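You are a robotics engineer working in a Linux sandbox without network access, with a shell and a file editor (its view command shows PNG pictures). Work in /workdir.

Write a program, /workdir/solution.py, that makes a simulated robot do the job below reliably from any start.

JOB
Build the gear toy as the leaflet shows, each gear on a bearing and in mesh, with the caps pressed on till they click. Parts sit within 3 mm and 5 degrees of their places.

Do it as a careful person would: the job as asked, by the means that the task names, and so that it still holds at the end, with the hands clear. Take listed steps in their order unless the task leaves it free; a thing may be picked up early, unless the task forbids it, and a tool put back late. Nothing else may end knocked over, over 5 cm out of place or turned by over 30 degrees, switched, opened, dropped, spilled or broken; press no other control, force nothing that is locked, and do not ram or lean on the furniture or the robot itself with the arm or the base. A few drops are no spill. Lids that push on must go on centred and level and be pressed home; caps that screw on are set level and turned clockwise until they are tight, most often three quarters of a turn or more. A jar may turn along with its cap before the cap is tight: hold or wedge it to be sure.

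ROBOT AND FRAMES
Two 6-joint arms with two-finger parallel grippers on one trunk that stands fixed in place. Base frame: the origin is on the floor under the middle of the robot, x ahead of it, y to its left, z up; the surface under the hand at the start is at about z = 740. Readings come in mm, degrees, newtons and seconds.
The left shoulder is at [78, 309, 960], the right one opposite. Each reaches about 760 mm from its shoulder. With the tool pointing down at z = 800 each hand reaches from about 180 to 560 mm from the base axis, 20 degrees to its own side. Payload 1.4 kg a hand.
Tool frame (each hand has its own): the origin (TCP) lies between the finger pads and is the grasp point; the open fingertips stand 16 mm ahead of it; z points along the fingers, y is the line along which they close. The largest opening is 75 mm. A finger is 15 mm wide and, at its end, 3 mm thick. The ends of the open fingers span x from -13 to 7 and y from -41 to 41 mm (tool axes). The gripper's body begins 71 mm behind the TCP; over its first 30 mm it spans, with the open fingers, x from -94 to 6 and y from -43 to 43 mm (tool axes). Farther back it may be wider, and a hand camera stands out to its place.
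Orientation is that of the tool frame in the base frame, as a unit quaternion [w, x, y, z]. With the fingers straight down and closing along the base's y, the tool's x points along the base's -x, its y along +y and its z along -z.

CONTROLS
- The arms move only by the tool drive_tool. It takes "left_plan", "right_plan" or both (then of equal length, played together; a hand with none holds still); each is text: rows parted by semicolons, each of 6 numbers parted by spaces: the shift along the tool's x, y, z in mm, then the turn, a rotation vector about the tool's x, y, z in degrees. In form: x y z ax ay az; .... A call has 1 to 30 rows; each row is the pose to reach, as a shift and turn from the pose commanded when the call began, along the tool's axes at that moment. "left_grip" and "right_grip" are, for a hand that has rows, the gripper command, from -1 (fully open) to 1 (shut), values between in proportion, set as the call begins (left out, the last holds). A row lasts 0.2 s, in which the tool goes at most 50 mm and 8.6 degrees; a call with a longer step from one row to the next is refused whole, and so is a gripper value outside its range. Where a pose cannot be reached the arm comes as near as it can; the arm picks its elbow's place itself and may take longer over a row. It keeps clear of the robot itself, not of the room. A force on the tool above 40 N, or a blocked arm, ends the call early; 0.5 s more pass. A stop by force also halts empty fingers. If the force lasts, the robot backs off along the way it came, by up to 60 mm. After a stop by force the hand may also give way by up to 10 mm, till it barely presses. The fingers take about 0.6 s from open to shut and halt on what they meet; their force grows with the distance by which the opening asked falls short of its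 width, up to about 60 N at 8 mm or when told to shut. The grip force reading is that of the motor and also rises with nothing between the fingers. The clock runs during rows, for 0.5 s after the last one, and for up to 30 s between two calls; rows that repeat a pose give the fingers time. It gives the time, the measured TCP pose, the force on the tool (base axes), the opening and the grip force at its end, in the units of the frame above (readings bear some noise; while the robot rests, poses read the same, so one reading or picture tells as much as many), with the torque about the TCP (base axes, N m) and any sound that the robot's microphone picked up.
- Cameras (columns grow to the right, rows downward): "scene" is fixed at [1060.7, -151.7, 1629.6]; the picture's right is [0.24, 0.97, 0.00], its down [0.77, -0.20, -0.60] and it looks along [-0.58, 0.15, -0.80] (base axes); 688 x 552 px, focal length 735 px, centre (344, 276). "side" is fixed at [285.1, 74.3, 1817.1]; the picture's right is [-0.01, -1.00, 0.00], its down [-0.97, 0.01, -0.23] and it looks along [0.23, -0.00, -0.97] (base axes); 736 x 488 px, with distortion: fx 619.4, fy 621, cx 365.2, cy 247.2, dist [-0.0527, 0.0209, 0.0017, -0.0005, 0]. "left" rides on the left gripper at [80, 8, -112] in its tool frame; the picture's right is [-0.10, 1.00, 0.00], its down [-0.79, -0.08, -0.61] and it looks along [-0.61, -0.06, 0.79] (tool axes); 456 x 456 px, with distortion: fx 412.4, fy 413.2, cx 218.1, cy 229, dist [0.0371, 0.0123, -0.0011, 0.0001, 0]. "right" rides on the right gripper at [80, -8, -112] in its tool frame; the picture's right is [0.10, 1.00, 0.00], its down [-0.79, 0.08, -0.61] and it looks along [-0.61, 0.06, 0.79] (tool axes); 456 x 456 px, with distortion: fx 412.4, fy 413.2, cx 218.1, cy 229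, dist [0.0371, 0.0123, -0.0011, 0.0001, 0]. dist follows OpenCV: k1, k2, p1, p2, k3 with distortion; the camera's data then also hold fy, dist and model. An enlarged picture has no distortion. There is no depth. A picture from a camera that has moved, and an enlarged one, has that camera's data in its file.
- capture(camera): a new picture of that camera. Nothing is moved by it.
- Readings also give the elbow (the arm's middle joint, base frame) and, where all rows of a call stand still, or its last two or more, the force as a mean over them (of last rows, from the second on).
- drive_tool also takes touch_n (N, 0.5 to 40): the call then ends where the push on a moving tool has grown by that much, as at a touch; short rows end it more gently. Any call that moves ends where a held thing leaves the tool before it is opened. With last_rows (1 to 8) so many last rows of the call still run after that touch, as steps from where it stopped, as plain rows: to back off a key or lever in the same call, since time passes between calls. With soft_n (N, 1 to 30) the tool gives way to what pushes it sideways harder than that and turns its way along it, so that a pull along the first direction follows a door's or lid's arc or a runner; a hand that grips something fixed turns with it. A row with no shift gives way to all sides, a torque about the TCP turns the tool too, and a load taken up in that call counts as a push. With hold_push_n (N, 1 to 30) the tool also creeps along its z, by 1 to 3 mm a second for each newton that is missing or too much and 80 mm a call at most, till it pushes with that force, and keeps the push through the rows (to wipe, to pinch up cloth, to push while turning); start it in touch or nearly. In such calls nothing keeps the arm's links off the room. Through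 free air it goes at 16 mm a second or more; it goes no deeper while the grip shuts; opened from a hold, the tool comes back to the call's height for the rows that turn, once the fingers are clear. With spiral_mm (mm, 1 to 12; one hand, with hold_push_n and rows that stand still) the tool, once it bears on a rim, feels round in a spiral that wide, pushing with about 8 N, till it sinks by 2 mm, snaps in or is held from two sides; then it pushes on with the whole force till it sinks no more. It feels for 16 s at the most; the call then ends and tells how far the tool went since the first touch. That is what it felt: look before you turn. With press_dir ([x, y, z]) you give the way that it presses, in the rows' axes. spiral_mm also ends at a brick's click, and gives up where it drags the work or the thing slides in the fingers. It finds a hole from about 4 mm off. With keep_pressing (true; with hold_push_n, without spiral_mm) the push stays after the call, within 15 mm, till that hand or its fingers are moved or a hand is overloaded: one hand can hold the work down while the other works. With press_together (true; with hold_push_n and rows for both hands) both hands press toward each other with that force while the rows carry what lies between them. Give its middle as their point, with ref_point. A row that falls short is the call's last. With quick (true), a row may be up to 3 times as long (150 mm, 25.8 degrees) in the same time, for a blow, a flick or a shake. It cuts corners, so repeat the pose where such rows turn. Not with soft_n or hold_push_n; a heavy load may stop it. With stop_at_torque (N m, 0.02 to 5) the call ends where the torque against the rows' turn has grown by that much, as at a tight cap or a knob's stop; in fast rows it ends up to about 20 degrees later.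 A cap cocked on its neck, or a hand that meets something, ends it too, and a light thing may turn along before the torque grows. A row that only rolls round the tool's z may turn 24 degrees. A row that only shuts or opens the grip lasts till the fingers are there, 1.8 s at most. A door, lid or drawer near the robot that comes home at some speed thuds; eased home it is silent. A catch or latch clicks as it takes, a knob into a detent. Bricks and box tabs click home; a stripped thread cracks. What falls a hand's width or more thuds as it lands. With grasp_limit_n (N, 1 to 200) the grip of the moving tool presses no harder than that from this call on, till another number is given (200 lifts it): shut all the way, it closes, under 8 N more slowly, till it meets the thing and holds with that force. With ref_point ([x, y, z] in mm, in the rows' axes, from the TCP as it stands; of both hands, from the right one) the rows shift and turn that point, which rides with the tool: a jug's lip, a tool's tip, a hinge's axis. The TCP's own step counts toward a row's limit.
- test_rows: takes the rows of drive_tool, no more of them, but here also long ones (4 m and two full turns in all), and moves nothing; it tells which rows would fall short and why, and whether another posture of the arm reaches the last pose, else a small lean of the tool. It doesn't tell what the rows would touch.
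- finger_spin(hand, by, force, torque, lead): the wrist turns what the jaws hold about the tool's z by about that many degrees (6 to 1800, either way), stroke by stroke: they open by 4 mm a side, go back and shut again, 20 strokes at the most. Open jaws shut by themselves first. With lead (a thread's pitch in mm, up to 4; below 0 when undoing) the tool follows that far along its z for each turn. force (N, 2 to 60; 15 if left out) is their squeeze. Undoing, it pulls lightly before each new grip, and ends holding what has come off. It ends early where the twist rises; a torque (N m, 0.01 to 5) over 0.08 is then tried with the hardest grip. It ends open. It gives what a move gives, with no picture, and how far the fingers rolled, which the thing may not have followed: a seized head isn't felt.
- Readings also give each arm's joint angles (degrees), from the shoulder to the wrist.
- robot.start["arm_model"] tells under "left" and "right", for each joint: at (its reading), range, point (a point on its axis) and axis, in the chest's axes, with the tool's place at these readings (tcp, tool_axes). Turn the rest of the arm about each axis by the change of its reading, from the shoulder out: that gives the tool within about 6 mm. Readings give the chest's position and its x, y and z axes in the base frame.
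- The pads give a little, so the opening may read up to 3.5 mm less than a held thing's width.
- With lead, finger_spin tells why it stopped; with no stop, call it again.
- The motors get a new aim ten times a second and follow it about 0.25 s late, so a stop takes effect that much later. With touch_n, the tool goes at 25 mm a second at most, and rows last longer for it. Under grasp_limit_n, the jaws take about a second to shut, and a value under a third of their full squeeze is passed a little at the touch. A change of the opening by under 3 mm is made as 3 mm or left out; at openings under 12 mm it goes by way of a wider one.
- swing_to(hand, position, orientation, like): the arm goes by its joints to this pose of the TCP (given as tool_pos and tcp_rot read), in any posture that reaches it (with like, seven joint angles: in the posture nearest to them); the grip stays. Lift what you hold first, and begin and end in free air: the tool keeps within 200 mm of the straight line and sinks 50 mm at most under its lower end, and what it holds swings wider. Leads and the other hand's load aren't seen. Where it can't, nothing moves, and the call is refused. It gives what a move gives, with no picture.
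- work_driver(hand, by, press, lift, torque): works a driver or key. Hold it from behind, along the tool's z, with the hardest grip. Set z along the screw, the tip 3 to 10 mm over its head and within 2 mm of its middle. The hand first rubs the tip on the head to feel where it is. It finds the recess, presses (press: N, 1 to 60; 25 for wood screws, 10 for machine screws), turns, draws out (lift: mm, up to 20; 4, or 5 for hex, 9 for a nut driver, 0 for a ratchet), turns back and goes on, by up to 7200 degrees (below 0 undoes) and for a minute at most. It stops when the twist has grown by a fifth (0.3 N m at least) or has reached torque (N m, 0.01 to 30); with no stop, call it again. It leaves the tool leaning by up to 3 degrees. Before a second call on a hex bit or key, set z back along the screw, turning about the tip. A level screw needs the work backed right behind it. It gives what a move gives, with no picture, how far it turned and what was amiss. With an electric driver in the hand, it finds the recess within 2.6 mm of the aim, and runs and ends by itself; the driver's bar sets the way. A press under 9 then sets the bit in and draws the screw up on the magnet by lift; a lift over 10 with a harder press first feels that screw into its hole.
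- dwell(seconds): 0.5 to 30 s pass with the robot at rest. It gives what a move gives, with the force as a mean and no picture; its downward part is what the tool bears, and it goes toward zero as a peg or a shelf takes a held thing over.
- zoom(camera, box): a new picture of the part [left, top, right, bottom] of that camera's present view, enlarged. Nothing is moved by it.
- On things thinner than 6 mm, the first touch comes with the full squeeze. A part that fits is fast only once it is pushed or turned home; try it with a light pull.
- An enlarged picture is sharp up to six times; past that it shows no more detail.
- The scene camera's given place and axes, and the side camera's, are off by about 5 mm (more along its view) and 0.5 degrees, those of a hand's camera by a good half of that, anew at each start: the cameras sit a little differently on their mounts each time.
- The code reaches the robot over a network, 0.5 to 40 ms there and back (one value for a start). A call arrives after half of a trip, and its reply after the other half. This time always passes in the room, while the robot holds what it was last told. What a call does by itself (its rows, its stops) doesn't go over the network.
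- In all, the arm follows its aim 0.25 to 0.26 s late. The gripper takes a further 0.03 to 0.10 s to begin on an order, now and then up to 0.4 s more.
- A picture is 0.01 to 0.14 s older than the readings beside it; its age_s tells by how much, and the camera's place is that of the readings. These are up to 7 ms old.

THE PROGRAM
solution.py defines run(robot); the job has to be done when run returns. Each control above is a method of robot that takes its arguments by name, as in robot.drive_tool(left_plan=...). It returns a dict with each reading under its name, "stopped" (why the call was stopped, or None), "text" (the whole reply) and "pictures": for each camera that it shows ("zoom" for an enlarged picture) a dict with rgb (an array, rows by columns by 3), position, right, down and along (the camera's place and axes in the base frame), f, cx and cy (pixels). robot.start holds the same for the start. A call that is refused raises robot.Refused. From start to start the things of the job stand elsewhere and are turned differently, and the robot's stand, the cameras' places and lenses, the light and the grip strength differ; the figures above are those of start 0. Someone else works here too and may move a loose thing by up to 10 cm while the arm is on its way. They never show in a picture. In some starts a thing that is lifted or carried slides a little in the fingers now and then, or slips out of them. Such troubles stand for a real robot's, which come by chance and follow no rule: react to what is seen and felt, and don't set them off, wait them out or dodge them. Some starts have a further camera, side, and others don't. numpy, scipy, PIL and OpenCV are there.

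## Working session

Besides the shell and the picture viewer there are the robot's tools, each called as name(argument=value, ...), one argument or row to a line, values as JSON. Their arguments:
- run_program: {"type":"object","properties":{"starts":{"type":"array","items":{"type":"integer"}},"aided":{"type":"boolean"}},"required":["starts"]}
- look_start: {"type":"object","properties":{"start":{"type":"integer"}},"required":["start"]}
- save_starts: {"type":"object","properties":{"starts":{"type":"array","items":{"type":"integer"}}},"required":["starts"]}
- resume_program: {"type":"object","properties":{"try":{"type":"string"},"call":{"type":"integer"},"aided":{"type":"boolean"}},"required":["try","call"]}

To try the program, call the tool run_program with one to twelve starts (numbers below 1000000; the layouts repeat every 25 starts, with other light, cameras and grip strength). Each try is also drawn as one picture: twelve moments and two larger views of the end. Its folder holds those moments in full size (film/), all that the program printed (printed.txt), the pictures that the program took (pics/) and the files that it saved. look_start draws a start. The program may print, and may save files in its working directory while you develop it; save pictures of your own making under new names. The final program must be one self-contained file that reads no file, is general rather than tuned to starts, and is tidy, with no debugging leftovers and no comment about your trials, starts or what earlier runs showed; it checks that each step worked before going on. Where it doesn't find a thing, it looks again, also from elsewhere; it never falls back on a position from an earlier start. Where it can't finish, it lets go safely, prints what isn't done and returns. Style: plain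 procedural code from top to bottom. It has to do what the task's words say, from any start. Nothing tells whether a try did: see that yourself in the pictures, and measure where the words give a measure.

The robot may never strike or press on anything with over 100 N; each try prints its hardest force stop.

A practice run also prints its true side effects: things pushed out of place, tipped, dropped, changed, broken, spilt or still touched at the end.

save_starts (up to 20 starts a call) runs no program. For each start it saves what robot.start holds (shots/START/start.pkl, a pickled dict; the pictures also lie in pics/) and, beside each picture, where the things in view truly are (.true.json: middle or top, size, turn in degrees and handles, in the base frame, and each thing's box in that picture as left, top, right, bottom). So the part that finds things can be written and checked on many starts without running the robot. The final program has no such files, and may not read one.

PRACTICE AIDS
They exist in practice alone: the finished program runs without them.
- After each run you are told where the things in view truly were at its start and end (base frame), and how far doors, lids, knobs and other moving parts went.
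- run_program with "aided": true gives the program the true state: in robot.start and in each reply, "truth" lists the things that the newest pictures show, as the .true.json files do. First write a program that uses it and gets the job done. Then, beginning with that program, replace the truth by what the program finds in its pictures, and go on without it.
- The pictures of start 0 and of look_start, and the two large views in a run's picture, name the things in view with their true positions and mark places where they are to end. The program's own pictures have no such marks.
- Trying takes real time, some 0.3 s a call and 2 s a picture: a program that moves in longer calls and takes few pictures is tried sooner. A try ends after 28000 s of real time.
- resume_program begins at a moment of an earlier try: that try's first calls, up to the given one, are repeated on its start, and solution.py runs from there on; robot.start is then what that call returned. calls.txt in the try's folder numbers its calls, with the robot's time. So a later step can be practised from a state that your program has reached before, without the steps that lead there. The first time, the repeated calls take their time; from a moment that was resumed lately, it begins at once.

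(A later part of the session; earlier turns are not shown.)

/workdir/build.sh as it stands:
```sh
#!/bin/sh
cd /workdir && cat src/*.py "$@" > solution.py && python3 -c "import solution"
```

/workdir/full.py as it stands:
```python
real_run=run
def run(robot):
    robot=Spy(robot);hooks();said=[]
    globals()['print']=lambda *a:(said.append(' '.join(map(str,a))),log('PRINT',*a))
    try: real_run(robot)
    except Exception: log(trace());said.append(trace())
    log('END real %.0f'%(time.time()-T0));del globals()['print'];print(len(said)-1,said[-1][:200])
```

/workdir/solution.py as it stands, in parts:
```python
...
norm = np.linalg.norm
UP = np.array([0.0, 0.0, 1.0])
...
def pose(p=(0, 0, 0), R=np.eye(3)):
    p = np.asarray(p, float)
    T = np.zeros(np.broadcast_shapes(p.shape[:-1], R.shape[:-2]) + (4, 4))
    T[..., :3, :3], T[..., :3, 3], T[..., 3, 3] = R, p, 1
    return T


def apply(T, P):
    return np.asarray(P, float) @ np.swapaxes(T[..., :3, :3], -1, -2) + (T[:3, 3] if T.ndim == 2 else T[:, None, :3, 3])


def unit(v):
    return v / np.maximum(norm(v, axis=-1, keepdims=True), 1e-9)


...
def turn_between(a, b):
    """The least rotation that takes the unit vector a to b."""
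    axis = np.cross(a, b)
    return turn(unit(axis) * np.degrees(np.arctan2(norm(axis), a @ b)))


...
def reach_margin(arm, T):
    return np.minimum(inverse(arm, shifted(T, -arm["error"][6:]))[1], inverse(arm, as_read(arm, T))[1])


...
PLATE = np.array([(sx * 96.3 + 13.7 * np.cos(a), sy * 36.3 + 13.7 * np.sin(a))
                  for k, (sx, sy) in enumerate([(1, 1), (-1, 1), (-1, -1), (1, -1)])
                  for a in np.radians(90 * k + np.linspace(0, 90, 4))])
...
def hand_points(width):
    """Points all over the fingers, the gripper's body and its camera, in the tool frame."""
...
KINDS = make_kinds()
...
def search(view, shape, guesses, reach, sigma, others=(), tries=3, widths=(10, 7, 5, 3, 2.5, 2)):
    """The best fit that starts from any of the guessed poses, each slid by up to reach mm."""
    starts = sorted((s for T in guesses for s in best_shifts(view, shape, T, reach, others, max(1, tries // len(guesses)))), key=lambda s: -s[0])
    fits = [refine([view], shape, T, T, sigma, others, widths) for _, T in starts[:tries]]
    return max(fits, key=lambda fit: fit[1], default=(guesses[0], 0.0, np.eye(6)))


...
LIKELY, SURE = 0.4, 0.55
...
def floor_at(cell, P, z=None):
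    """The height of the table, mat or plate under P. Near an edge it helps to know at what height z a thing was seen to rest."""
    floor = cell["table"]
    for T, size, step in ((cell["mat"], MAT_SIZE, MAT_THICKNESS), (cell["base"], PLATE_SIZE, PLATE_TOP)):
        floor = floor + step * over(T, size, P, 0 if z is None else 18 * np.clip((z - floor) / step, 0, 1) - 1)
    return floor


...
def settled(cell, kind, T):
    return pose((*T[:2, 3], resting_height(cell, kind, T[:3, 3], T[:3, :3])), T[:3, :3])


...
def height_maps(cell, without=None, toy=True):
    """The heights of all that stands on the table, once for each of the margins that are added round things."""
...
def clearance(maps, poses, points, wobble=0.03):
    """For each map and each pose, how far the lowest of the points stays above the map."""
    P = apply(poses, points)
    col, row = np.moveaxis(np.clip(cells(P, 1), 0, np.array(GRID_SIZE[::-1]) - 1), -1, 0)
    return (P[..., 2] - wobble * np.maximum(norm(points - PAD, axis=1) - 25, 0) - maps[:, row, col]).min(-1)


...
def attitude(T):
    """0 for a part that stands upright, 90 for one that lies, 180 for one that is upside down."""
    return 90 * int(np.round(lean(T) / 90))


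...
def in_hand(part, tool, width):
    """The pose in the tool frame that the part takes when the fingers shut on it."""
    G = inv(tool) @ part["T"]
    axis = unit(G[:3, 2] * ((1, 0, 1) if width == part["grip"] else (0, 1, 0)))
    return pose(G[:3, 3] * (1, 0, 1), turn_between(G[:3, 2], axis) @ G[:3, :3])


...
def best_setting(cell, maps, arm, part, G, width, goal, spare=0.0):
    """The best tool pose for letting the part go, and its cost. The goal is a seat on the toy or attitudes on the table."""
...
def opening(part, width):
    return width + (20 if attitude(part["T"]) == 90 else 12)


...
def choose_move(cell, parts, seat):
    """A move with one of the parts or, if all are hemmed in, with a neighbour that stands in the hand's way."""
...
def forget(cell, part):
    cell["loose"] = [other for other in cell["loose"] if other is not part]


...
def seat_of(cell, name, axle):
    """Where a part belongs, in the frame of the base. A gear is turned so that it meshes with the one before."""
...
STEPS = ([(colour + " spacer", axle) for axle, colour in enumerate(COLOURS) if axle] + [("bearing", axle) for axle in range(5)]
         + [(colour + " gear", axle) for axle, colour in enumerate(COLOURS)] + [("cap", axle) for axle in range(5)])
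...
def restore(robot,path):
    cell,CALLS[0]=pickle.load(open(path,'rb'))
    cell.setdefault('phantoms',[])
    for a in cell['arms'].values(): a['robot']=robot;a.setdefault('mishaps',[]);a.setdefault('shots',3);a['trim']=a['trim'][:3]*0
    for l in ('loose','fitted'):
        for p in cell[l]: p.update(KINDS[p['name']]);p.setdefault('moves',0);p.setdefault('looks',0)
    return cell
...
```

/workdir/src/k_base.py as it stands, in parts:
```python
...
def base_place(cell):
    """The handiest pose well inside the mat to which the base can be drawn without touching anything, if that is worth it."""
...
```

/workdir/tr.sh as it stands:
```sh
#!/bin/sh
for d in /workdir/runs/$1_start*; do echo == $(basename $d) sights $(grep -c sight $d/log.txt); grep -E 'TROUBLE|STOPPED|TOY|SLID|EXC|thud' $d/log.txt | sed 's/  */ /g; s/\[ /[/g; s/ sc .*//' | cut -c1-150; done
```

```bash
cd /workdir && ./tr.sh 039; for d in runs/039_start*; do echo $d $(grep -c snap $d/log.txt); grep -E 'BASE|SEAT (bearing|red)' $d/log.txt | sed 's/  */ /g' | cut -c1-110; done
```

```text
== 039_start101 sights 67
[133 156s p56] TOY [503.3 86.2 749.9] -85.86
[133 156s p56] SLID [-40. -20. 0.]
[148 173s p58] TOY [465.2 62.4 749.9] -81.31
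[148 173s p58] SLID [-40. -20. 0.]
== 039_start103 sights 69
[127 140s p55] TOY [493.9 26.8 750.1] -86.66
[127 140s p55] SLID [-40. -20. 0.]
[142 164s p57] TOY [452.4 8.1 750.1] -86.77
[142 164s p57] SLID [-40. -20. 0.]
[177 210s p68] TROUBLE the yellow spacer is not where it was at advance > pick
[183 218s p69] TOY [451.9 6.9 750.1] -86.93
== 039_start109 sights 75
[126 145s p52] TOY [495.5 41. 749.7] -89.29
[126 145s p52] SLID [-40. -5. 0.]
[143 164s p54] TOY [464.3 49.8 749.7] -80.23
[143 164s p54] SLID [-40. 0. 0.]
== 039_start113 sights 73
[127 143s p54] TOY [486.4 116.9 749.9] -88.12
[127 143s p54] SLID [-40. 0. 0.]
[142 161s p56] TOY [448.8 121.1 749.9] -85.1
[142 161s p56] SLID [-40. 0. 0.]
== 039_start116 sights 69
[127 147s p55] TOY [520.2 -97.3 749.1] -95.09
[127 147s p55] SLID [-40. 5. 0.]
[143 172s p57] TOY [483.5 -82.6 749.1] -91.75
[143 172s p57] SLID [-40. 10. 0.]
== 039_start117 sights 66
[132 154s p55] TOY [531.2 193.5 749.3] -82.77
[132 154s p55] SLID [-20. -10. 0.]
[205 249s p72] TROUBLE the yellow spacer is not where it was at advance > pick
[211 256s p73] TOY [530. 192.4 749.3] -82.99
runs/039_start101 5
[117 133s p54] BASE [537. 105.9 749.9] -89.17 goal [457. 65.9 749.9] mat [536. 106. 749.9]
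[133 156s p56] BASE [503.3 86.2 749.9] -85.86 goal [463.3 66.2 749.9] mat [536. 106. 749.9]
[148 173s p58] BASE [465.2 62.4 749.9] -81.31 goal [465.2 62.4 749.9] mat [536. 106. 749.9]
[148 173s p58] BASE [465.2 62.4 749.9] -81.31 goal [465.2 62.4 749.9] mat [536. 106. 749.9]
[148 173s p58] BASE [465.2 62.4 749.9] -81.31 goal [465.2 62.4 749.9] mat [536. 106. 749.9]
[374 419s p120] SEAT bearing rise 2.15 felt -1.05 spin 0.3 sc 0.83 0.90 base [465.6 66.7 751.4] -81
[387 431s p122] SEAT bearing rise 0.2 felt -3.43 spin -0.0 sc 0.83 0.87 base [466.4 66.6 751.5] -81
[423 468s p132] SEAT bearing rise 0.01 felt -5.61 spin 0.0 sc 0.71 0.91 base [465.8 67.5 750.2] -81
[459 505s p142] SEAT bearing rise -0.05 felt -8.6 spin 0.0 sc 0.79 0.87 base [466.7 66.8 750.3] -81
[498 542s p153] SEAT bearing rise 0.25 felt -4.34 spin 0.0 sc 0.80 0.85 base [466.5 66.6 749.7] -81
[537 574s p165] SEAT bearing rise 0.13 felt -7.47 spin 0.0 sc 0.81 0.91 base [466.6 65.8 749.6] -81
[572 615s p177] SEAT red gear rise -0.08 felt 0.67 spin -0.0 sc 0.76 0.61 base [469.1 64.7 749.3] -81
runs/039_start103 5
[112 120s p53] BASE [531.6 47.2 750.1] -90.52 goal [451.6 7.2 750.1] mat [530. 46. 750.1]
[127 140s p55] BASE [493.9 26.8 750.1] -86.66 goal [453.9 6.8 750.1] mat [530. 46. 750.1]
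[142 164s p57] BASE [452.4 8.1 750.1] -86.77 goal [452.4 8.1 750.1] mat [530. 46. 750.1]
[142 164s p57] BASE [452.4 8.1 750.1] -86.77 goal [452.4 8.1 750.1] mat [530. 46. 750.1]
[142 164s p57] BASE [452.4 8.1 750.1] -86.77 goal [452.4 8.1 750.1] mat [530. 46. 750.1]
[333 347s p118] SEAT bearing rise 1.61 felt 0.13 spin 0.0 sc 0.83 0.89 base [451.7 7.5 750. ] -87
[345 357s p120] SEAT bearing rise -0.59 felt -1.33 spin 0.0 sc 0.75 0.87 base [452.1 7.6 750.9] -87
[378 388s p130] SEAT bearing rise 0.14 felt -1.67 spin -0.0 sc 0.78 0.94 base [453.1 6.5 749.4] -87
[416 420s p142] SEAT bearing rise 0.05 felt -2.31 spin 0.0 sc 0.82 0.90 base [452.9 7.7 749.3] -87
[450 449s p152] SEAT bearing rise 0.05 felt -2.0 spin -0.0 sc 0.81 0.90 base [453.6 6.4 749.4] -87
[484 478s p162] SEAT bearing rise -0.03 felt -3.22 spin -0.0 sc 0.81 0.94 base [453.3 6.4 749.7] -87
[522 513s p176] SEAT red gear rise -0.1 felt 0.67 spin -0.1 sc 0.79 0.58 base [455.2 5. 749.9] -87
runs/039_start109 5
[110 123s p50] BASE [537.1 45.1 749.7] -90.2 goal [457.1 35.1 749.7] mat [536. 44. 749.7]
[126 145s p52] BASE [495.5 41. 749.7] -89.29 goal [455.5 41. 749.7] mat [536. 44. 749.7]
[143 164s p54] BASE [464.3 49.8 749.7] -80.23 goal [464.3 49.8 749.7] mat [536. 44. 749.7]
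[143 164s p54] BASE [464.3 49.8 749.7] -80.23 goal [464.3 49.8 749.7] mat [536. 44. 749.7]
[143 164s p54] BASE [464.3 49.8 749.7] -80.23 goal [464.3 49.8 749.7] mat [536. 44. 749.7]
[386 413s p125] SEAT bearing rise 2.01 felt -0.44 spin 0.1 sc 0.87 0.90 base [464.6 52.6 750.7] -80
[399 425s p127] SEAT bearing rise 0.16 felt -4.86 spin -0.0 sc 0.87 0.89 base [464.5 52.4 750.8] -80
[438 461s p138] SEAT bearing rise 4.09 felt -0.39 spin 0.1 sc 0.79 0.90 base [465.9 52.2 749.8] -80
[450 472s p140] SEAT bearing rise 0.44 felt -0.64 spin -0.1 sc 0.80 0.92 base [466.4 51.9 750.3] -80
[484 505s p150] SEAT bearing rise 0.08 felt -2.57 spin 0.1 sc 0.73 0.88 base [466.3 52. 750.1] -80
[526 542s p164] SEAT bearing rise 0.21 felt -0.83 spin -0.0 sc 0.82 0.88 base [466.3 51.6 749.7] -80
[560 573s p174] SEAT bearing rise 0.32 felt -2.1 spin 0.0 sc 0.82 0.88 base [465.6 52.4 749.6] -80
[604 620s p190] SEAT red gear rise -0.17 felt 0.78 spin -0.1 sc 0.80 0.66 base [468.2 50.9 748.7] -80
runs/039_start113 5
[111 122s p52] BASE [529.5 115.8 749.9] -89.2 goal [449.5 115.8 749.9] mat [528. 116. 749.9]
[127 143s p54] BASE [486.4 116.9 749.9] -88.12 goal [446.4 116.9 749.9] mat [528. 116. 749.9]
[142 161s p56] BASE [448.8 121.1 749.9] -85.1 goal [448.8 121.1 749.9] mat [528. 116. 749.9]
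[142 161s p56] BASE [448.8 121.1 749.9] -85.1 goal [448.8 121.1 749.9] mat [528. 116. 749.9]
[142 161s p56] BASE [448.8 121.1 749.9] -85.1 goal [448.8 121.1 749.9] mat [528. 116. 749.9]
[448 499s p137] SEAT bearing rise 0.23 felt -0.61 spin -0.0 sc 0.79 0.80 base [449.4 118.5 749. ] -85
[505 560s p152] SEAT bearing rise -0.29 felt -3.18 spin -0.0 sc 0.78 0.82 base [449.6 119.7 749.2] -84
[542 599s p162] SEAT bearing rise 0.06 felt -4.18 spin 0.1 sc 0.79 0.93 base [450.1 122. 751.5] -85
[586 643s p175] SEAT bearing rise 0.24 felt -3.65 spin 0.0 sc 0.78 0.92 base [448.8 123.5 750.7] -84
[625 677s p187] SEAT bearing rise 0.03 felt -2.65 spin -0.0 sc 0.79 0.92 base [449.3 123.2 750.7] -84
[663 716s p201] SEAT red gear rise -0.09 felt 0.85 spin 0.0 sc 0.77 0.57 base [450.8 119.5 748.5] -84
runs/039_start116 5
[112 126s p53] BASE [550.9 -99.2 749.1] -90.13 goal [470.9 -89.2 749.1] mat [548. -98. 749.1]
[127 147s p55] BASE [520.2 -97.3 749.1] -95.09 goal [480.2 -87.3 749.1] mat [548. -98. 749.1]
[143 172s p57] BASE [483.5 -82.6 749.1] -91.75 goal [483.5 -82.6 749.1] mat [548. -98. 749.1]
[143 172s p57] BASE [483.5 -82.6 749.1] -91.75 goal [483.5 -82.6 749.1] mat [548. -98. 749.1]
[143 172s p57] BASE [483.5 -82.6 749.1] -91.75 goal [483.5 -82.6 749.1] mat [548. -98. 749.1]
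[360 386s p121] SEAT bearing rise 0.24 felt -2.03 spin -0.0 sc 0.85 0.83 base [483. -79.2 748.5] -91
[397 418s p133] SEAT bearing rise 0.15 felt -1.99 spin 0.0 sc 0.81 0.91 base [484.2 -81.5 748.5] -92
[439 453s p147] SEAT bearing rise 0.18 felt -2.62 spin 0.0 sc 0.80 0.89 base [484.1 -80.6 748.9] -92
[473 484s p157] SEAT bearing rise 0.22 felt -2.51 spin 0.0 sc 0.84 0.89 base [484.9 -81.5 748.2] -92
[506 520s p167] SEAT bearing rise -0.04 felt 0.07 spin 0.0 sc 0.78 0.89 base [484. -80.3 748.4] -91
[536 553s p177] SEAT red gear rise -0.27 felt 0.57 spin 1.3 sc 0.80 0.62 base [484.4 -80.6 749. ] -92
runs/039_start117 5
[118 136s p53] BASE [537.9 189.4 749.3] -86.73 goal [517.9 179.4 749.3] mat [532. -4. 749.3]
[132 154s p55] BASE [531.2 193.5 749.3] -82.77 goal [531.2 193.5 749.3] mat [532. -4. 749.3]
[132 154s p55] BASE [531.2 193.5 749.3] -82.77 goal [531.2 193.5 749.3] mat [532. -4. 749.3]
[132 154s p55] BASE [531.2 193.5 749.3] -82.77 goal [531.2 193.5 749.3] mat [532. -4. 749.3]
[132 154s p55] BASE [531.2 193.5 749.3] -82.77 goal [531.2 193.5 749.3] mat [532. -4. 749.3]
[408 469s p126] SEAT bearing rise 0.38 felt -0.06 spin 0.0 sc 0.82 0.78 base [531.6 191.7 748.7] -83
[463 528s p141] SEAT bearing rise 0.18 felt -1.51 spin -0.0 sc 0.80 0.90 base [531.5 192.8 748.8] -83
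[514 585s p154] SEAT bearing rise 0.33 felt -2.46 spin 0.0 sc 0.83 0.87 base [531.6 192. 749.1] -83
[577 651s p171] SEAT bearing rise 0.23 felt -1.5 spin 0.0 sc 0.83 0.86 base [531.2 190.4 748.8] -83
[639 716s p188] SEAT bearing rise 0.33 felt -1.33 spin 0.0 sc 0.84 0.86 base [531.5 190.7 748.9] -83
[692 778s p203] SEAT red gear rise 0.02 felt 1.95 spin -0.2 sc 0.82 0.61 base [532. 191. 748.5] -83
```

View /workdir/runs/039_start117/film.png

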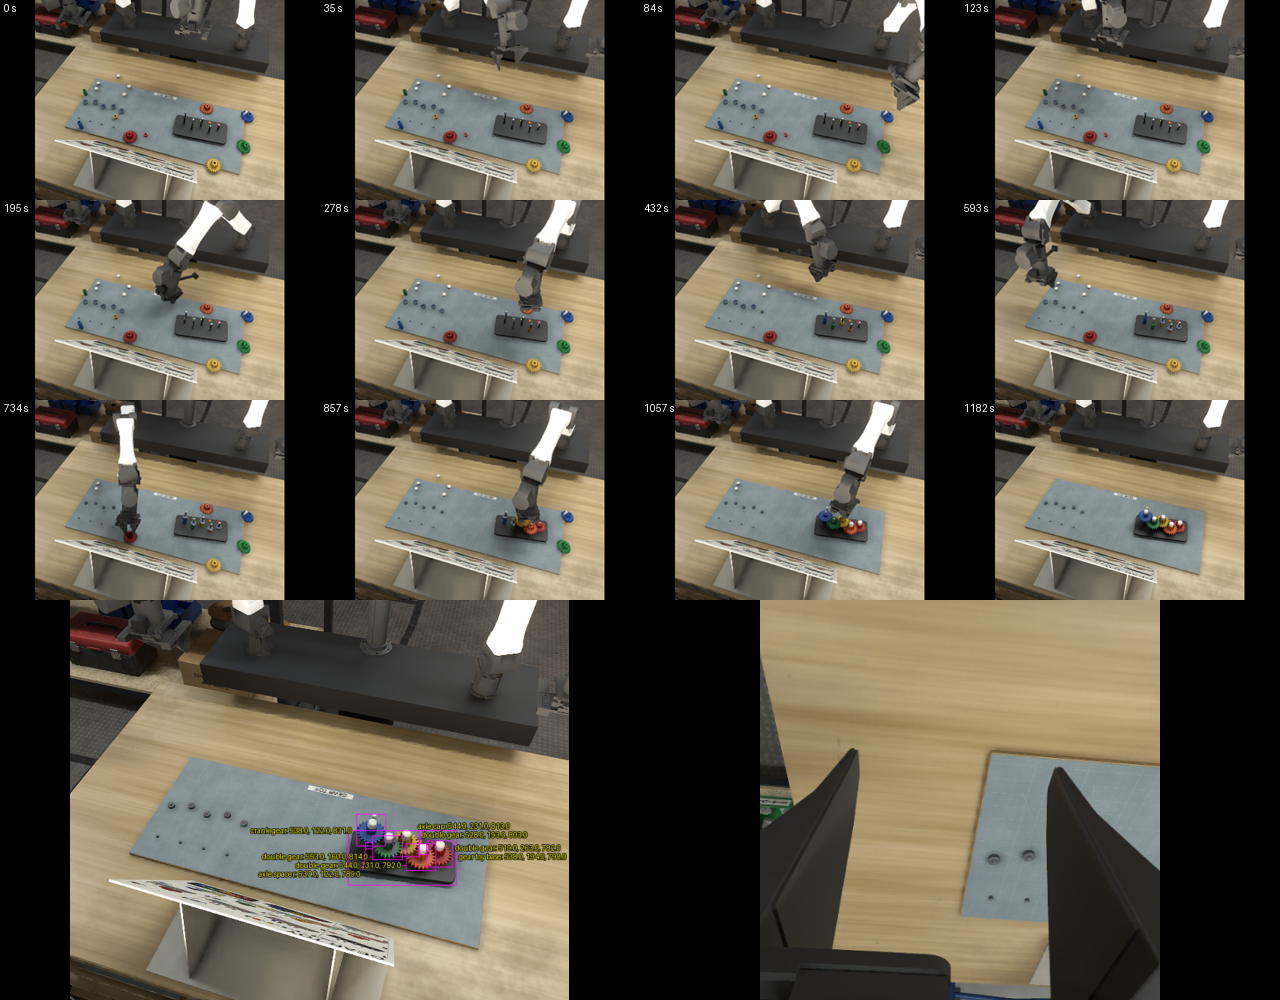

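```bash
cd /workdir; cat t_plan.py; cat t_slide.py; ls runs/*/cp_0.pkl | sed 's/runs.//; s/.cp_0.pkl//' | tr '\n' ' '
```

```text
import re,sys
from solution import *
def from_log(run,which=0):
    txt=open(f'runs/{run}/log.txt').read();cell=restore(None,'runs/028_start0/cp_1.pkl')
    m=re.search(r'CAL \[(.*?)\] \[(.*?)\] (\S+)',txt)
    for a,e in zip(cell['arms'].values(),(m[1],m[2])): a['error']=np.array(e.split(),float)
    cell['table']=float(m[3]);cell['mat']=pose(np.array(re.search(r'mat \[(.*?)\]',txt)[1].split(),float))
    t=re.findall(r'TOY \[(.*?)\] (\S+)',txt)[-1];cell['base']=pose(np.array(t[0].split(),float),euler('Z',float(t[1])))
    blk=txt.split('SURVEY')[1:][which];cell['fitted']=[];cell['loose']=[]
    for n,p,l,me in re.findall(r'\n    ([a-z ]*) \[(.*?)\] lean (\d+) m (\S+)',blk): cell['loose'].append(dict(KINDS[n],T=pose(np.array(p.split(),float),euler('Y',float(l))),merit=float(me)))
    cell['pegs']=[p['T'][:3,3] for p in cell['loose'] if p['sort']=='bearing']
    return cell
def why(cell,part):
    maps=height_maps(cell,part)
    for arm in cell['arms'].values():
        for poses,width,cost in grasps(cell,part):
            m=np.minimum(reach_margin(arm,poses),reach_margin(arm,shifted(poses,50*UP)));ok=(m>3)&np.isfinite(cost)
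            if not ok.any(): print(arm['hand'],'no reach',m.max());continue
            g=clearance(maps,poses[ok],hand_points(opening(part,width)))[0];k=g.argmax();print(arm['hand'],ok.sum(),'clear',(g>.3).sum(),'best gap %.1f'%g[k],tool_txt(poses[ok][k]),'free spots',len(free_spots(cell,maps,arm,part)))
if __name__=='__main__':
    for run,name in (('028_start9','orange spacer'),('028_start0','yellow spacer')):
        cell=from_log(run,-1);part=[p for p in cell['loose'] if p['name']==name][0];print(part_txt(part));why(cell,part)
from solution import *
import solution as S
cell=restore(None,'runs/027_start2/cp_1.pkl');cell['fitted']=[];cell['loose']=[];cell['pegs']=[]
class Stop(Exception):pass
def tr(cell,arm,T,w=None): raise Stop(arm['hand']+' '+tool_txt(T))
S.travel=tr;S.take_over=lambda *a:0
for x,y,h in [(540,0,-90),(540,50,-90),(560,-14,91),(542,99,-90),(605,-119,77),(596,-8,113),(620,0,90),(620,0,-115),(620,0,-65),(620,60,-65),(620,-60,-65),(630,130,-110)]:
    cell['base']=pose((x,y,749),euler('Z',h))
    g=base_place(cell)
    try: slide_base(cell,(g-cell['base'])[:3,3]);r='none'
    except Stop as e: r=e
    print(x,y,h,g[:2,3],r)
013_start0 017_start0 033_start1 033_start9 034_start9 035_start0 035_start10 035_start11 035_start12 035_start3 035_start4 035_start6 035_start7 035_start8 036_start0 036_start11 036_start2 036_start4 036_start5 036_start8 037_start13 037_start14 037_start15 037_start16 037_start18 037_start4 038_start17 038_start19 038_start20 038_start21 038_start22 038_start23 038_start24 039_start101 039_start103 039_start109 039_start113 039_start116 039_start117 
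```

View /workdir/start0/pics/000_scene.png

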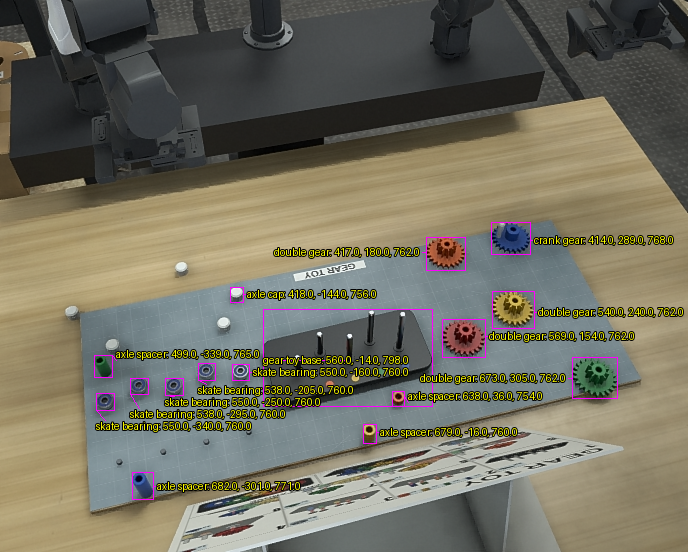

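```bash
cd /workdir && cat > t_whole.py <<'EOF'
import sys,glob,re
from solution import *
import solution as S
def layouts():
    d={}
    for f in sorted(glob.glob('runs/03[5-9]_start*/cp_0.pkl')+glob.glob('runs/04*_start*/cp_0.pkl')): d[int(re.search(r'start(\d+)',f)[1])%25]=f
    return dict(sorted(d.items()))
def place(cell,limit):
    start = cell["base"]
    places = start[:3, 3] + [(-back, aside, 0) for back in range(0, 200, 5) for aside in range(-140, 141, 5) if abs(aside) <= 0.7 * back and np.hypot(back,aside)<=limit]
    cost = np.max([norm((places - arm["foot"])[:, :2], axis=1) for arm in cell["arms"].values()], 0) + 0.5 * places[:, 0]
    rim = np.concatenate([np.linspace(p, q, 20) for p, q in zip(PLATE, np.roll(PLATE, 1, 0))])
    rim = np.c_[rim, np.full(len(rim), 1.0)]
    maps = height_maps(cell, toy=False)[2:]
    for P in places[np.argsort(cost)[:np.sum(cost < cost[0] - 25)]]:
        way = pose(np.linspace(start[:3, 3], P, 12)[2:], start[:3, :3])
        if clearance(maps, way, rim).min() > -5 and floor_at(cell, apply(way[-1], rim + 14 * np.sign(rim))).min() > cell["table"]:
            return way[-1]
    return start
def simulate(cell):
    moves=0;tight=0;worst=99;fails=[]
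    for name,axle in STEPS:
        for k in range(6):
            parts=[p for p in cell['loose'] if p['name']==name]
            if not parts: break
            parts.sort(key=lambda part: (part["merit"] < SURE, attitude(part["T"]), norm(part["T"][:3, 3] - cell["base"][:3, 3])))
            seat=seat_of(cell,name,axle);plan=choose_move(cell,parts,seat)
            if not plan: fails.append(name);forget(cell,parts[0]);break
            part,arm,grasp,width,goal=plan;moves+=1
            gap=clearance(height_maps(cell,part),grasp[None],hand_points(opening(part,width)))[:,0];tight+=gap[1]<0
            worst=min(worst,reach_margin(arm,grasp))
            forget(cell,part);G=in_hand(part,grasp,width);T,c=best_setting(cell,height_maps(cell),arm,part,G,width,goal)
            if goal is seat: worst=min(worst,reach_margin(arm,T));break
            L=T@G;ax=L[:3,2];a=attitude(L)
            R=turn_between(ax,UP*np.sign(ax[2]) if a!=90 else unit(ax*(1,1,0)))@L[:3,:3]
            cell['loose'].append(dict(part,T=settled(cell,part,pose(L[:3,3],R)),moves=part['moves']+1 if a==attitude(part['T']) else 1))
        else: fails.append(name+'*')
        cell['fitted'].append(dict(KINDS[name],seat=seat_of(cell,name,axle)))
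    return moves,int(tight),round(float(worst),1),fails
if __name__=='__main__':
    half=int(sys.argv[1])
    for n,f in layouts().items():
        if n%2!=half: continue
        out=[]
        for limit in map(float,sys.argv[2:]):
            cell=restore(None,f);b=cell['base'];cell['base']=place(cell,limit)
            out.append(f"{norm((cell['base']-b)[:3,3]):3.0f}mm {simulate(cell)}")
        print(n,b[:2,3].round(),' | '.join(out),flush=True)
EOF
export OMP_NUM_THREADS=1 OPENBLAS_NUM_THREADS=1; (python3 t_whole.py 0 0 36 300 > w0.txt 2>&1 &  python3 t_whole.py 1 0 36 300 > w1.txt 2>&1; wait); sort -n w0.txt w1.txt
```

```text
0 [555.  -8.]   0mm (29, 1, 5.4, []) |  35mm (26, 1, 5.1, []) | 105mm (22, 0, 18.9, [])
1 [537. 106.]   0mm (30, 0, 23.2, []) |  34mm (29, 0, 23.2, []) |  99mm (24, 0, 23.2, [])
2 [531.   0.]   0mm (27, 0, 27.2, []) |  35mm (21, 0, 31.6, []) |  85mm (21, 0, 30.5, [])
3 [532.  47.]   0mm (27, 0, 27.0, []) |  35mm (23, 0, 27.0, []) |  96mm (19, 0, 27.0, [])
4 [552. -53.]   0mm (31, 1, 5.3, []) |  35mm (28, 0, 10.2, []) | 101mm (26, 0, 12.4, [])
5 [ 598. -115.]   0mm (30, 0, 31.2, []) |  35mm (26, 0, 30.5, []) | 139mm (19, 0, 27.2, [])
6 [538.   5.]   0mm (29, 0, 21.5, []) |  35mm (23, 0, 21.5, []) |  85mm (21, 0, 21.5, [])
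7 [547.  48.]   0mm (31, 1, 6.6, []) |  35mm (26, 1, 6.6, []) |  85mm (22, 0, 10.0, [])
8 [595. -10.]   0mm (37, 0, 22.9, []) |  35mm (32, 0, 26.3, []) | 100mm (22, 0, 19.3, [])
9 [537.  45.]   0mm (29, 0, 26.0, []) |  35mm (28, 0, 22.8, []) |  86mm (23, 0, 27.7, [])
10 [546.  -2.]   0mm (30, 0, 20.2, []) |  35mm (24, 0, 26.8, []) |  85mm (22, 0, 26.8, [])
11 [529. -53.]   0mm (24, 0, 17.3, []) |  35mm (21, 0, 17.3, []) |  97mm (21, 0, 17.3, [])
12 [551.  46.]   0mm (32, 0, 7.7, []) |  35mm (26, 0, 7.7, []) |  96mm (21, 0, 7.7, [])
13 [530. 116.]   0mm (29, 0, 9.2, []) |  34mm (27, 0, 9.2, []) |  85mm (25, 0, 20.7, [])
14 [535.   3.]   0mm (26, 0, 24.6, []) |  35mm (20, 0, 26.9, []) |  85mm (20, 0, 28.0, [])
15 [536.   1.]   0mm (27, 0, 25.9, []) |  35mm (22, 0, 25.9, []) |  85mm (19, 0, 19.1, [])
16 [551. -99.]   0mm (24, 1, 20.8, []) |  34mm (24, 1, 26.4, []) |  86mm (23, 1, 26.4, [])
17 [538. 189.]   0mm (34, 0, 25.1, []) |  27mm (33, 0, 24.8, []) |  27mm (33, 0, 24.8, [])
18 [546. -54.]   0mm (31, 0, 16.1, []) |  35mm (28, 0, 16.1, []) |  85mm (26, 0, 15.4, [])
19 [537.   0.]   0mm (30, 0, 22.3, []) |  35mm (26, 0, 22.3, []) |  85mm (24, 0, 22.3, [])
20 [546. 104.]   0mm (28, 0, 20.5, []) |  34mm (25, 0, 24.7, []) |  96mm (20, 0, 24.7, [])
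21 [554. -52.]   0mm (29, 0, 24.1, []) |  35mm (23, 0, 24.1, []) |  99mm (22, 0, 24.1, [])
22 [615.  -7.]   0mm (38, 0, 24.4, []) |  35mm (35, 0, 24.4, []) | 151mm (22, 0, 24.4, [])
23 [557.  -7.]   0mm (33, 0, 10.9, []) |  35mm (26, 0, 10.9, []) |  85mm (24, 0, 10.9, [])
24 [529.  16.]   0mm (26, 0, 28.5, []) |  35mm (21, 0, 29.3, []) |  85mm (21, 0, 29.7, [])
```

```bash
cd /workdir && cat > x_noslide.py <<'EOF'
def draw_base(cell):
    base_place(cell)
    return True
EOF
./build.sh devlib.py x_noslide.py full.py
```

```text
(no output)
```

run_program(
  starts=[122,108,105,100,104,107],
)

```text
start 122: the program ran to its end; ended at 2158 s after 2291 calls; force stops 0; side effects: none; picture: runs/040_start122/film.png
truly, at the start (base frame, mm): gear toy base middle [625.0, -9.0, 798.0], turned 82.0 degrees; skate bearing middle [550.0, -160.0, 760.0], turned -90.0 degrees; double gear middle [580.0, 174.0, 762.0], turned 78.0 degrees; axle spacer middle [688.0, -156.0, 754.0], turned -116.0 degrees; skate bearing middle [538.0, -205.0, 760.0], turned -90.0 degrees; double gear middle [449.0, 214.0, 762.0], turned 1.0 degrees; axle spacer middle [647.0, -208.0, 760.0], turned 127.0 degrees; skate bearing middle [550.0, -250.0, 760.0], turned -90.0 degrees; double gear middle [522.0, 310.0, 762.0], turned -78.0 degrees; axle spacer middle [491.0, -131.0, 765.0], turned -40.0 degrees; skate bearing middle [538.0, -295.0, 760.0], turned -90.0 degrees; double gear middle [665.0, 315.0, 762.0], turned 143.0 degrees; axle spacer middle [689.0, -343.0, 771.0], turned 71.0 degrees; skate bearing middle [550.0, -340.0, 760.0], turned -90.0 degrees; crank gear middle [367.0, 296.0, 764.0], turned -102.0 degrees; axle cap middle [473.0, -250.0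, 756.0], turned 92.0 degrees
truly, at the end (base frame, mm): gear toy base middle [631.0, -6.0, 798.0], turned 82.0 degrees; skate bearing middle [641.0, -8.0, 821.0], turned -133.0 degrees; double gear middle [581.0, 175.0, 762.0], turned 78.0 degrees; axle spacer middle [616.0, -40.0, 772.0], turned -101.0 degrees; skate bearing middle [631.0, -78.0, 771.0], turned -52.0 degrees; double gear middle [450.0, 215.0, 762.0], turned 1.0 degrees; axle spacer middle [641.0, -8.0, 778.0], turned -160.0 degrees; skate bearing middle [616.0, -40.0, 781.0], turned -76.0 degrees; double gear middle [523.0, 311.0, 762.0], turned -78.0 degrees; axle spacer middle [625.0, 30.0, 783.0], turned 34.0 degrees; skate bearing middle [449.0, -1.0, 752.0], turned -113.0 degrees; double gear middle [666.0, 316.0, 762.0], turned 143.0 degrees; axle spacer middle [650.0, 63.0, 789.0], turned 150.0 degrees; skate bearing middle [552.0, -339.0, 760.0], turned -90.0 degrees; crank gear middle [367.0, 297.0, 764.0], turned -102.0 degrees; axle cap middle [475.0, -249.0, 756.0], turned 92.0 degrees
13 Not done: bearing on axle 3, bearing on axle 4, bearing on axle 5, red gear on axle 1, orange gear on axle 2, yellow gear on axle 3, green gear on axle 4, blue gear on axle 5, cap on axle 1, cap on ax

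start 108: the program ran to its end; ended at 2155 s after 2169 calls; force stops 0; side effects: none; picture: runs/040_start108/film.png
truly, at the start (base frame, mm): gear toy base middle [596.0, -8.0, 798.0], turned 113.0 degrees; skate bearing middle [550.0, -160.0, 760.0], turned -90.0 degrees; double gear middle [644.0, 190.0, 762.0], turned -117.0 degrees; axle spacer middle [670.0, -189.0, 754.0], turned -95.0 degrees; skate bearing middle [538.0, -205.0, 760.0], turned -90.0 degrees; double gear middle [446.0, 159.0, 762.0], turned 4.0 degrees; axle spacer middle [614.0, -198.0, 760.0], turned -65.0 degrees; skate bearing middle [550.0, -250.0, 760.0], turned -90.0 degrees; double gear middle [540.0, 240.0, 762.0], turned -16.0 degrees; axle spacer middle [674.0, -271.0, 765.0], turned -130.0 degrees; skate bearing middle [538.0, -295.0, 760.0], turned -90.0 degrees; double gear middle [677.0, 336.0, 762.0], turned 134.0 degrees; axle spacer middle [624.0, -378.0, 762.0], turned -171.0 degrees; skate bearing middle [550.0, -340.0, 760.0], turned -90.0 degrees; crank gear middle [432.0, 378.0, 766.0], turned 102.0 degrees; axle cap middle [308.0, -184.0, 747.0], turned -156.0 degrees
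truly, at the end (base frame, mm): gear toy base middle [600.0, -6.0, 798.0], turned 113.0 degrees; skate bearing middle [609.0, -2.0, 822.0], turned -117.0 degrees; double gear middle [645.0, 190.0, 762.0], turned -117.0 degrees; axle spacer middle [604.0, -43.0, 772.0], turned -107.0 degrees; skate bearing middle [637.0, -68.0, 771.0], turned -97.0 degrees; double gear middle [447.0, 159.0, 762.0], turned 4.0 degrees; axle spacer middle [609.0, -2.0, 778.0], turned 25.0 degrees; skate bearing middle [604.0, -43.0, 781.0], turned -68.0 degrees; double gear middle [541.0, 240.0, 762.0], turned -16.0 degrees; axle spacer middle [576.0, 23.0, 783.0], turned -107.0 degrees; skate bearing middle [319.0, -21.0, 743.0], turned 178.0 degrees; double gear middle [678.0, 336.0, 762.0], turned 134.0 degrees; axle spacer middle [581.0, 63.0, 789.0], turned -97.0 degrees; skate bearing middle [551.0, -340.0, 760.0], turned -90.0 degrees; crank gear middle [433.0, 380.0, 766.0], turned 102.0 degrees; axle cap middle [308.0, -184.0, 747.0], turned -156.0 degrees
10 Not done: bearing on axle 3, bearing on axle 4, bearing on axle 5, red gear on axle 1, orange gear on axle 2, yellow gear on axle 3, green gear on axle 4, blue gear on axle 5, cap on axle 1, cap on ax

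start 105: the program ran to its end; ended at 2453 s after 2365 calls; force stops 0; side effects: none; picture: runs/040_start105/film.png
truly, at the start (base frame, mm): gear toy base middle [605.0, -119.0, 798.0], turned 77.0 degrees; skate bearing middle [550.0, -260.0, 760.0], turned -90.0 degrees; double gear middle [647.0, 65.0, 762.0], turned 75.0 degrees; axle spacer middle [602.0, -273.0, 754.0], turned -73.0 degrees; skate bearing middle [538.0, -305.0, 760.0], turned -90.0 degrees; double gear middle [450.0, 104.0, 762.0], turned 66.0 degrees; axle spacer middle [655.0, -304.0, 760.0], turned -171.0 degrees; skate bearing middle [550.0, -350.0, 760.0], turned -90.0 degrees; double gear middle [516.0, 226.0, 762.0], turned 142.0 degrees; axle spacer middle [586.0, -321.0, 765.0], turned -97.0 degrees; skate bearing middle [538.0, -395.0, 760.0], turned -90.0 degrees; double gear middle [649.0, 182.0, 762.0], turned -49.0 degrees; axle spacer middle [674.0, -336.0, 771.0], turned -79.0 degrees; skate bearing middle [550.0, -440.0, 760.0], turned -90.0 degrees; crank gear middle [400.0, 240.0, 768.0], turned 135.0 degrees; axle cap middle [402.0, -242.0, 756.0], turned 87.0 degrees
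truly, at the end (base frame, mm): gear toy base middle [609.0, -117.0, 798.0], turned 76.0 degrees; skate bearing middle [602.0, -189.0, 771.0], turned -96.0 degrees; double gear middle [648.0, 65.0, 762.0], turned 75.0 degrees; axle spacer middle [590.0, -149.0, 772.0], turned -57.0 degrees; skate bearing middle [591.0, -149.0, 781.0], turned -73.0 degrees; double gear middle [451.0, 104.0, 762.0], turned 66.0 degrees; axle spacer middle [619.0, -120.0, 778.0], turned -137.0 degrees; skate bearing middle [619.0, -119.0, 792.0], turned -63.0 degrees; double gear middle [517.0, 226.0, 762.0], turned 142.0 degrees; axle spacer middle [608.0, -80.0, 783.0], turned -74.0 degrees; skate bearing middle [608.0, -80.0, 803.0], turned -66.0 degrees; double gear middle [650.0, 182.0, 762.0], turned -49.0 degrees; axle spacer middle [636.0, -50.0, 789.0], turned -91.0 degrees; skate bearing middle [637.0, -50.0, 847.0], turned -11.0 degrees; crank gear middle [401.0, 240.0, 768.0], turned 135.0 degrees; axle cap middle [403.0, -242.0, 756.0], turned 87.0 degrees
14 Not done: bearing on axle 5, red gear on axle 1, orange gear on axle 2, yellow gear on axle 3, green gear on axle 4, blue gear on axle 5, cap on axle 1, cap on axle 2, cap on axle 3, cap on axle 4, ca

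start 100: the program ran to its end; ended at 310 s after 290 calls; force stops 0; side effects: none; picture: runs/040_start100/film.png
truly, at the start (base frame, mm): gear toy base middle [560.0, -14.0, 798.0], turned 91.0 degrees; skate bearing middle [550.0, -160.0, 760.0], turned -90.0 degrees; double gear middle [569.0, 154.0, 762.0], turned 170.0 degrees; axle spacer middle [638.0, 36.0, 754.0], turned -97.0 degrees; skate bearing middle [538.0, -205.0, 760.0], turned -90.0 degrees; double gear middle [417.0, 180.0, 762.0], turned -9.0 degrees; axle spacer middle [679.0, -16.0, 760.0], turned -139.0 degrees; skate bearing middle [550.0, -250.0, 760.0], turned -90.0 degrees; double gear middle [540.0, 240.0, 762.0], turned -16.0 degrees; axle spacer middle [499.0, -339.0, 765.0], turned -53.0 degrees; skate bearing middle [538.0, -295.0, 760.0], turned -90.0 degrees; double gear middle [673.0, 305.0, 762.0], turned -134.0 degrees; axle spacer middle [682.0, -301.0, 771.0], turned 97.0 degrees; skate bearing middle [550.0, -340.0, 760.0], turned -90.0 degrees; crank gear middle [414.0, 289.0, 768.0], turned -106.0 degrees; axle cap middle [418.0, -144.0, 756.0], turned 6.0 degrees
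truly, at the end (base frame, mm): gear toy base middle [560.0, -14.0, 798.0], turned 91.0 degrees; skate bearing middle [550.0, -160.0, 760.0], turned -90.0 degrees; double gear middle [569.0, 154.0, 762.0], turned 170.0 degrees; axle spacer middle [550.0, -50.0, 772.0], turned -114.0 degrees; skate bearing middle [538.0, -205.0, 760.0], turned -90.0 degrees; double gear middle [417.0, 180.0, 762.0], turned -9.0 degrees; axle spacer middle [700.0, -11.0, 754.0], turned -121.0 degrees; skate bearing middle [550.0, -250.0, 760.0], turned -90.0 degrees; double gear middle [540.0, 240.0, 762.0], turned -16.0 degrees; axle spacer middle [499.0, -339.0, 765.0], turned -53.0 degrees; skate bearing middle [538.0, -295.0, 760.0], turned -90.0 degrees; double gear middle [673.0, 305.0, 762.0], turned -134.0 degrees; axle spacer middle [682.0, -301.0, 771.0], turned 97.0 degrees; skate bearing middle [550.0, -340.0, 760.0], turned -90.0 degrees; crank gear middle [414.0, 289.0, 768.0], turned -106.0 degrees; axle cap middle [418.0, -144.0, 756.0], turned 6.0 degrees
15 Not done: yellow spacer on axle 3, green spacer on axle 4, blue spacer on axle 5, bearing on axle 1, bearing on axle 2, bearing on axle 3, bearing on axle 4, bearing on axle 5, red gear on axle 1, ora

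start 104: the program ran to its end; ended at 1187 s after 1046 calls; force stops 0; side effects: none; picture: runs/040_start104/film.png
truly, at the start (base frame, mm): gear toy base middle [540.0, -50.0, 798.0], turned -90.0 degrees; skate bearing middle [550.0, -210.0, 760.0], turned -90.0 degrees; double gear middle [665.0, -20.0, 762.0], turned 2.0 degrees; axle spacer middle [665.0, -148.0, 754.0], turned -30.0 degrees; skate bearing middle [538.0, -255.0, 760.0], turned -90.0 degrees; double gear middle [348.0, 109.0, 753.0], turned 168.0 degrees; axle spacer middle [701.0, -240.0, 748.0], turned -90.0 degrees; skate bearing middle [550.0, -300.0, 760.0], turned -90.0 degrees; double gear middle [555.0, 257.0, 762.0], turned 77.0 degrees; axle spacer middle [680.0, -311.0, 765.0], turned -15.0 degrees; skate bearing middle [538.0, -345.0, 760.0], turned -90.0 degrees; double gear middle [694.0, 305.0, 761.0], turned -12.0 degrees; axle spacer middle [594.0, -329.0, 771.0], turned 8.0 degrees; skate bearing middle [550.0, -390.0, 760.0], turned -90.0 degrees; crank gear middle [402.0, 227.0, 768.0], turned 6.0 degrees; axle cap middle [336.0, -242.0, 747.0], turned 69.0 degrees
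truly, at the end (base frame, mm): gear toy base middle [542.0, -49.0, 798.0], turned -90.0 degrees; skate bearing middle [532.0, 22.0, 770.0], turned -67.0 degrees; double gear middle [532.0, 22.0, 781.0], turned -8.0 degrees; axle spacer middle [552.0, -14.0, 772.0], turned -15.0 degrees; skate bearing middle [552.0, -13.0, 782.0], turned -69.0 degrees; double gear middle [552.0, -13.0, 793.0], turned 170.0 degrees; axle spacer middle [532.0, -49.0, 778.0], turned -68.0 degrees; skate bearing middle [532.0, -49.0, 792.0], turned -51.0 degrees; double gear middle [532.0, -49.0, 803.0], turned -14.0 degrees; axle spacer middle [552.0, -84.0, 783.0], turned 14.0 degrees; skate bearing middle [552.0, -84.0, 803.0], turned -39.0 degrees; double gear middle [552.0, -84.0, 814.0], turned -122.0 degrees; axle spacer middle [532.0, -120.0, 789.0], turned 31.0 degrees; crank gear middle [532.0, -120.0, 831.0], turned -144.0 degrees; axle cap middle [552.0, -13.0, 813.0], turned 60.0 degrees; axle cap middle [531.0, 22.0, 802.0], turned 29.0 degrees
1 The gear toy is built.

start 107: the program ran to its end; ended at 1049 s after 948 calls; force stops 0; side effects: none; picture: runs/040_start107/film.png
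truly, at the start (base frame, mm): gear toy base middle [540.0, 50.0, 798.0], turned -90.0 degrees; skate bearing middle [550.0, -110.0, 760.0], turned -90.0 degrees; double gear middle [647.0, 70.0, 762.0], turned -46.0 degrees; axle spacer middle [678.0, -1.0, 754.0], turned 144.0 degrees; skate bearing middle [538.0, -155.0, 760.0], turned -90.0 degrees; double gear middle [478.0, 242.0, 762.0], turned -152.0 degrees; axle spacer middle [503.0, -82.0, 760.0], turned -1.0 degrees; skate bearing middle [550.0, -200.0, 760.0], turned -90.0 degrees; double gear middle [502.0, 341.0, 762.0], turned 175.0 degrees; axle spacer middle [669.0, -308.0, 765.0], turned 167.0 degrees; skate bearing middle [538.0, -245.0, 760.0], turned -90.0 degrees; double gear middle [584.0, 412.0, 762.0], turned 162.0 degrees; axle spacer middle [495.0, -330.0, 762.0], turned -88.0 degrees; skate bearing middle [550.0, -290.0, 760.0], turned -90.0 degrees; crank gear middle [410.0, 409.0, 768.0], turned 1.0 degrees; axle cap middle [421.0, -150.0, 756.0], turned -90.0 degrees
truly, at the end (base frame, mm): gear toy base middle [542.0, 50.0, 798.0], turned -90.0 degrees; skate bearing middle [552.0, 85.0, 781.0], turned -31.0 degrees; double gear middle [532.0, 121.0, 782.0], turned -39.0 degrees; axle spacer middle [552.0, 85.0, 772.0], turned 135.0 degrees; skate bearing middle [531.0, 121.0, 771.0], turned -8.0 degrees; double gear middle [552.0, 85.0, 792.0], turned -161.0 degrees; axle spacer middle [531.0, 50.0, 778.0], turned 26.0 degrees; skate bearing middle [531.0, 50.0, 792.0], turned -39.0 degrees; double gear middle [532.0, 50.0, 803.0], turned 153.0 degrees; axle spacer middle [552.0, 14.0, 783.0], turned -160.0 degrees; skate bearing middle [552.0, 14.0, 803.0], turned -16.0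 degrees; double gear middle [552.0, 14.0, 814.0], turned 114.0 degrees; axle spacer middle [532.0, -21.0, 789.0], turned -50.0 degrees; skate bearing middle [532.0, -21.0, 814.0], turned -60.0 degrees; crank gear middle [532.0, -21.0, 831.0], turned -136.0 degrees; axle cap middle [531.0, 121.0, 802.0], turned -60.0 degrees
0 The gear toy is built.
```

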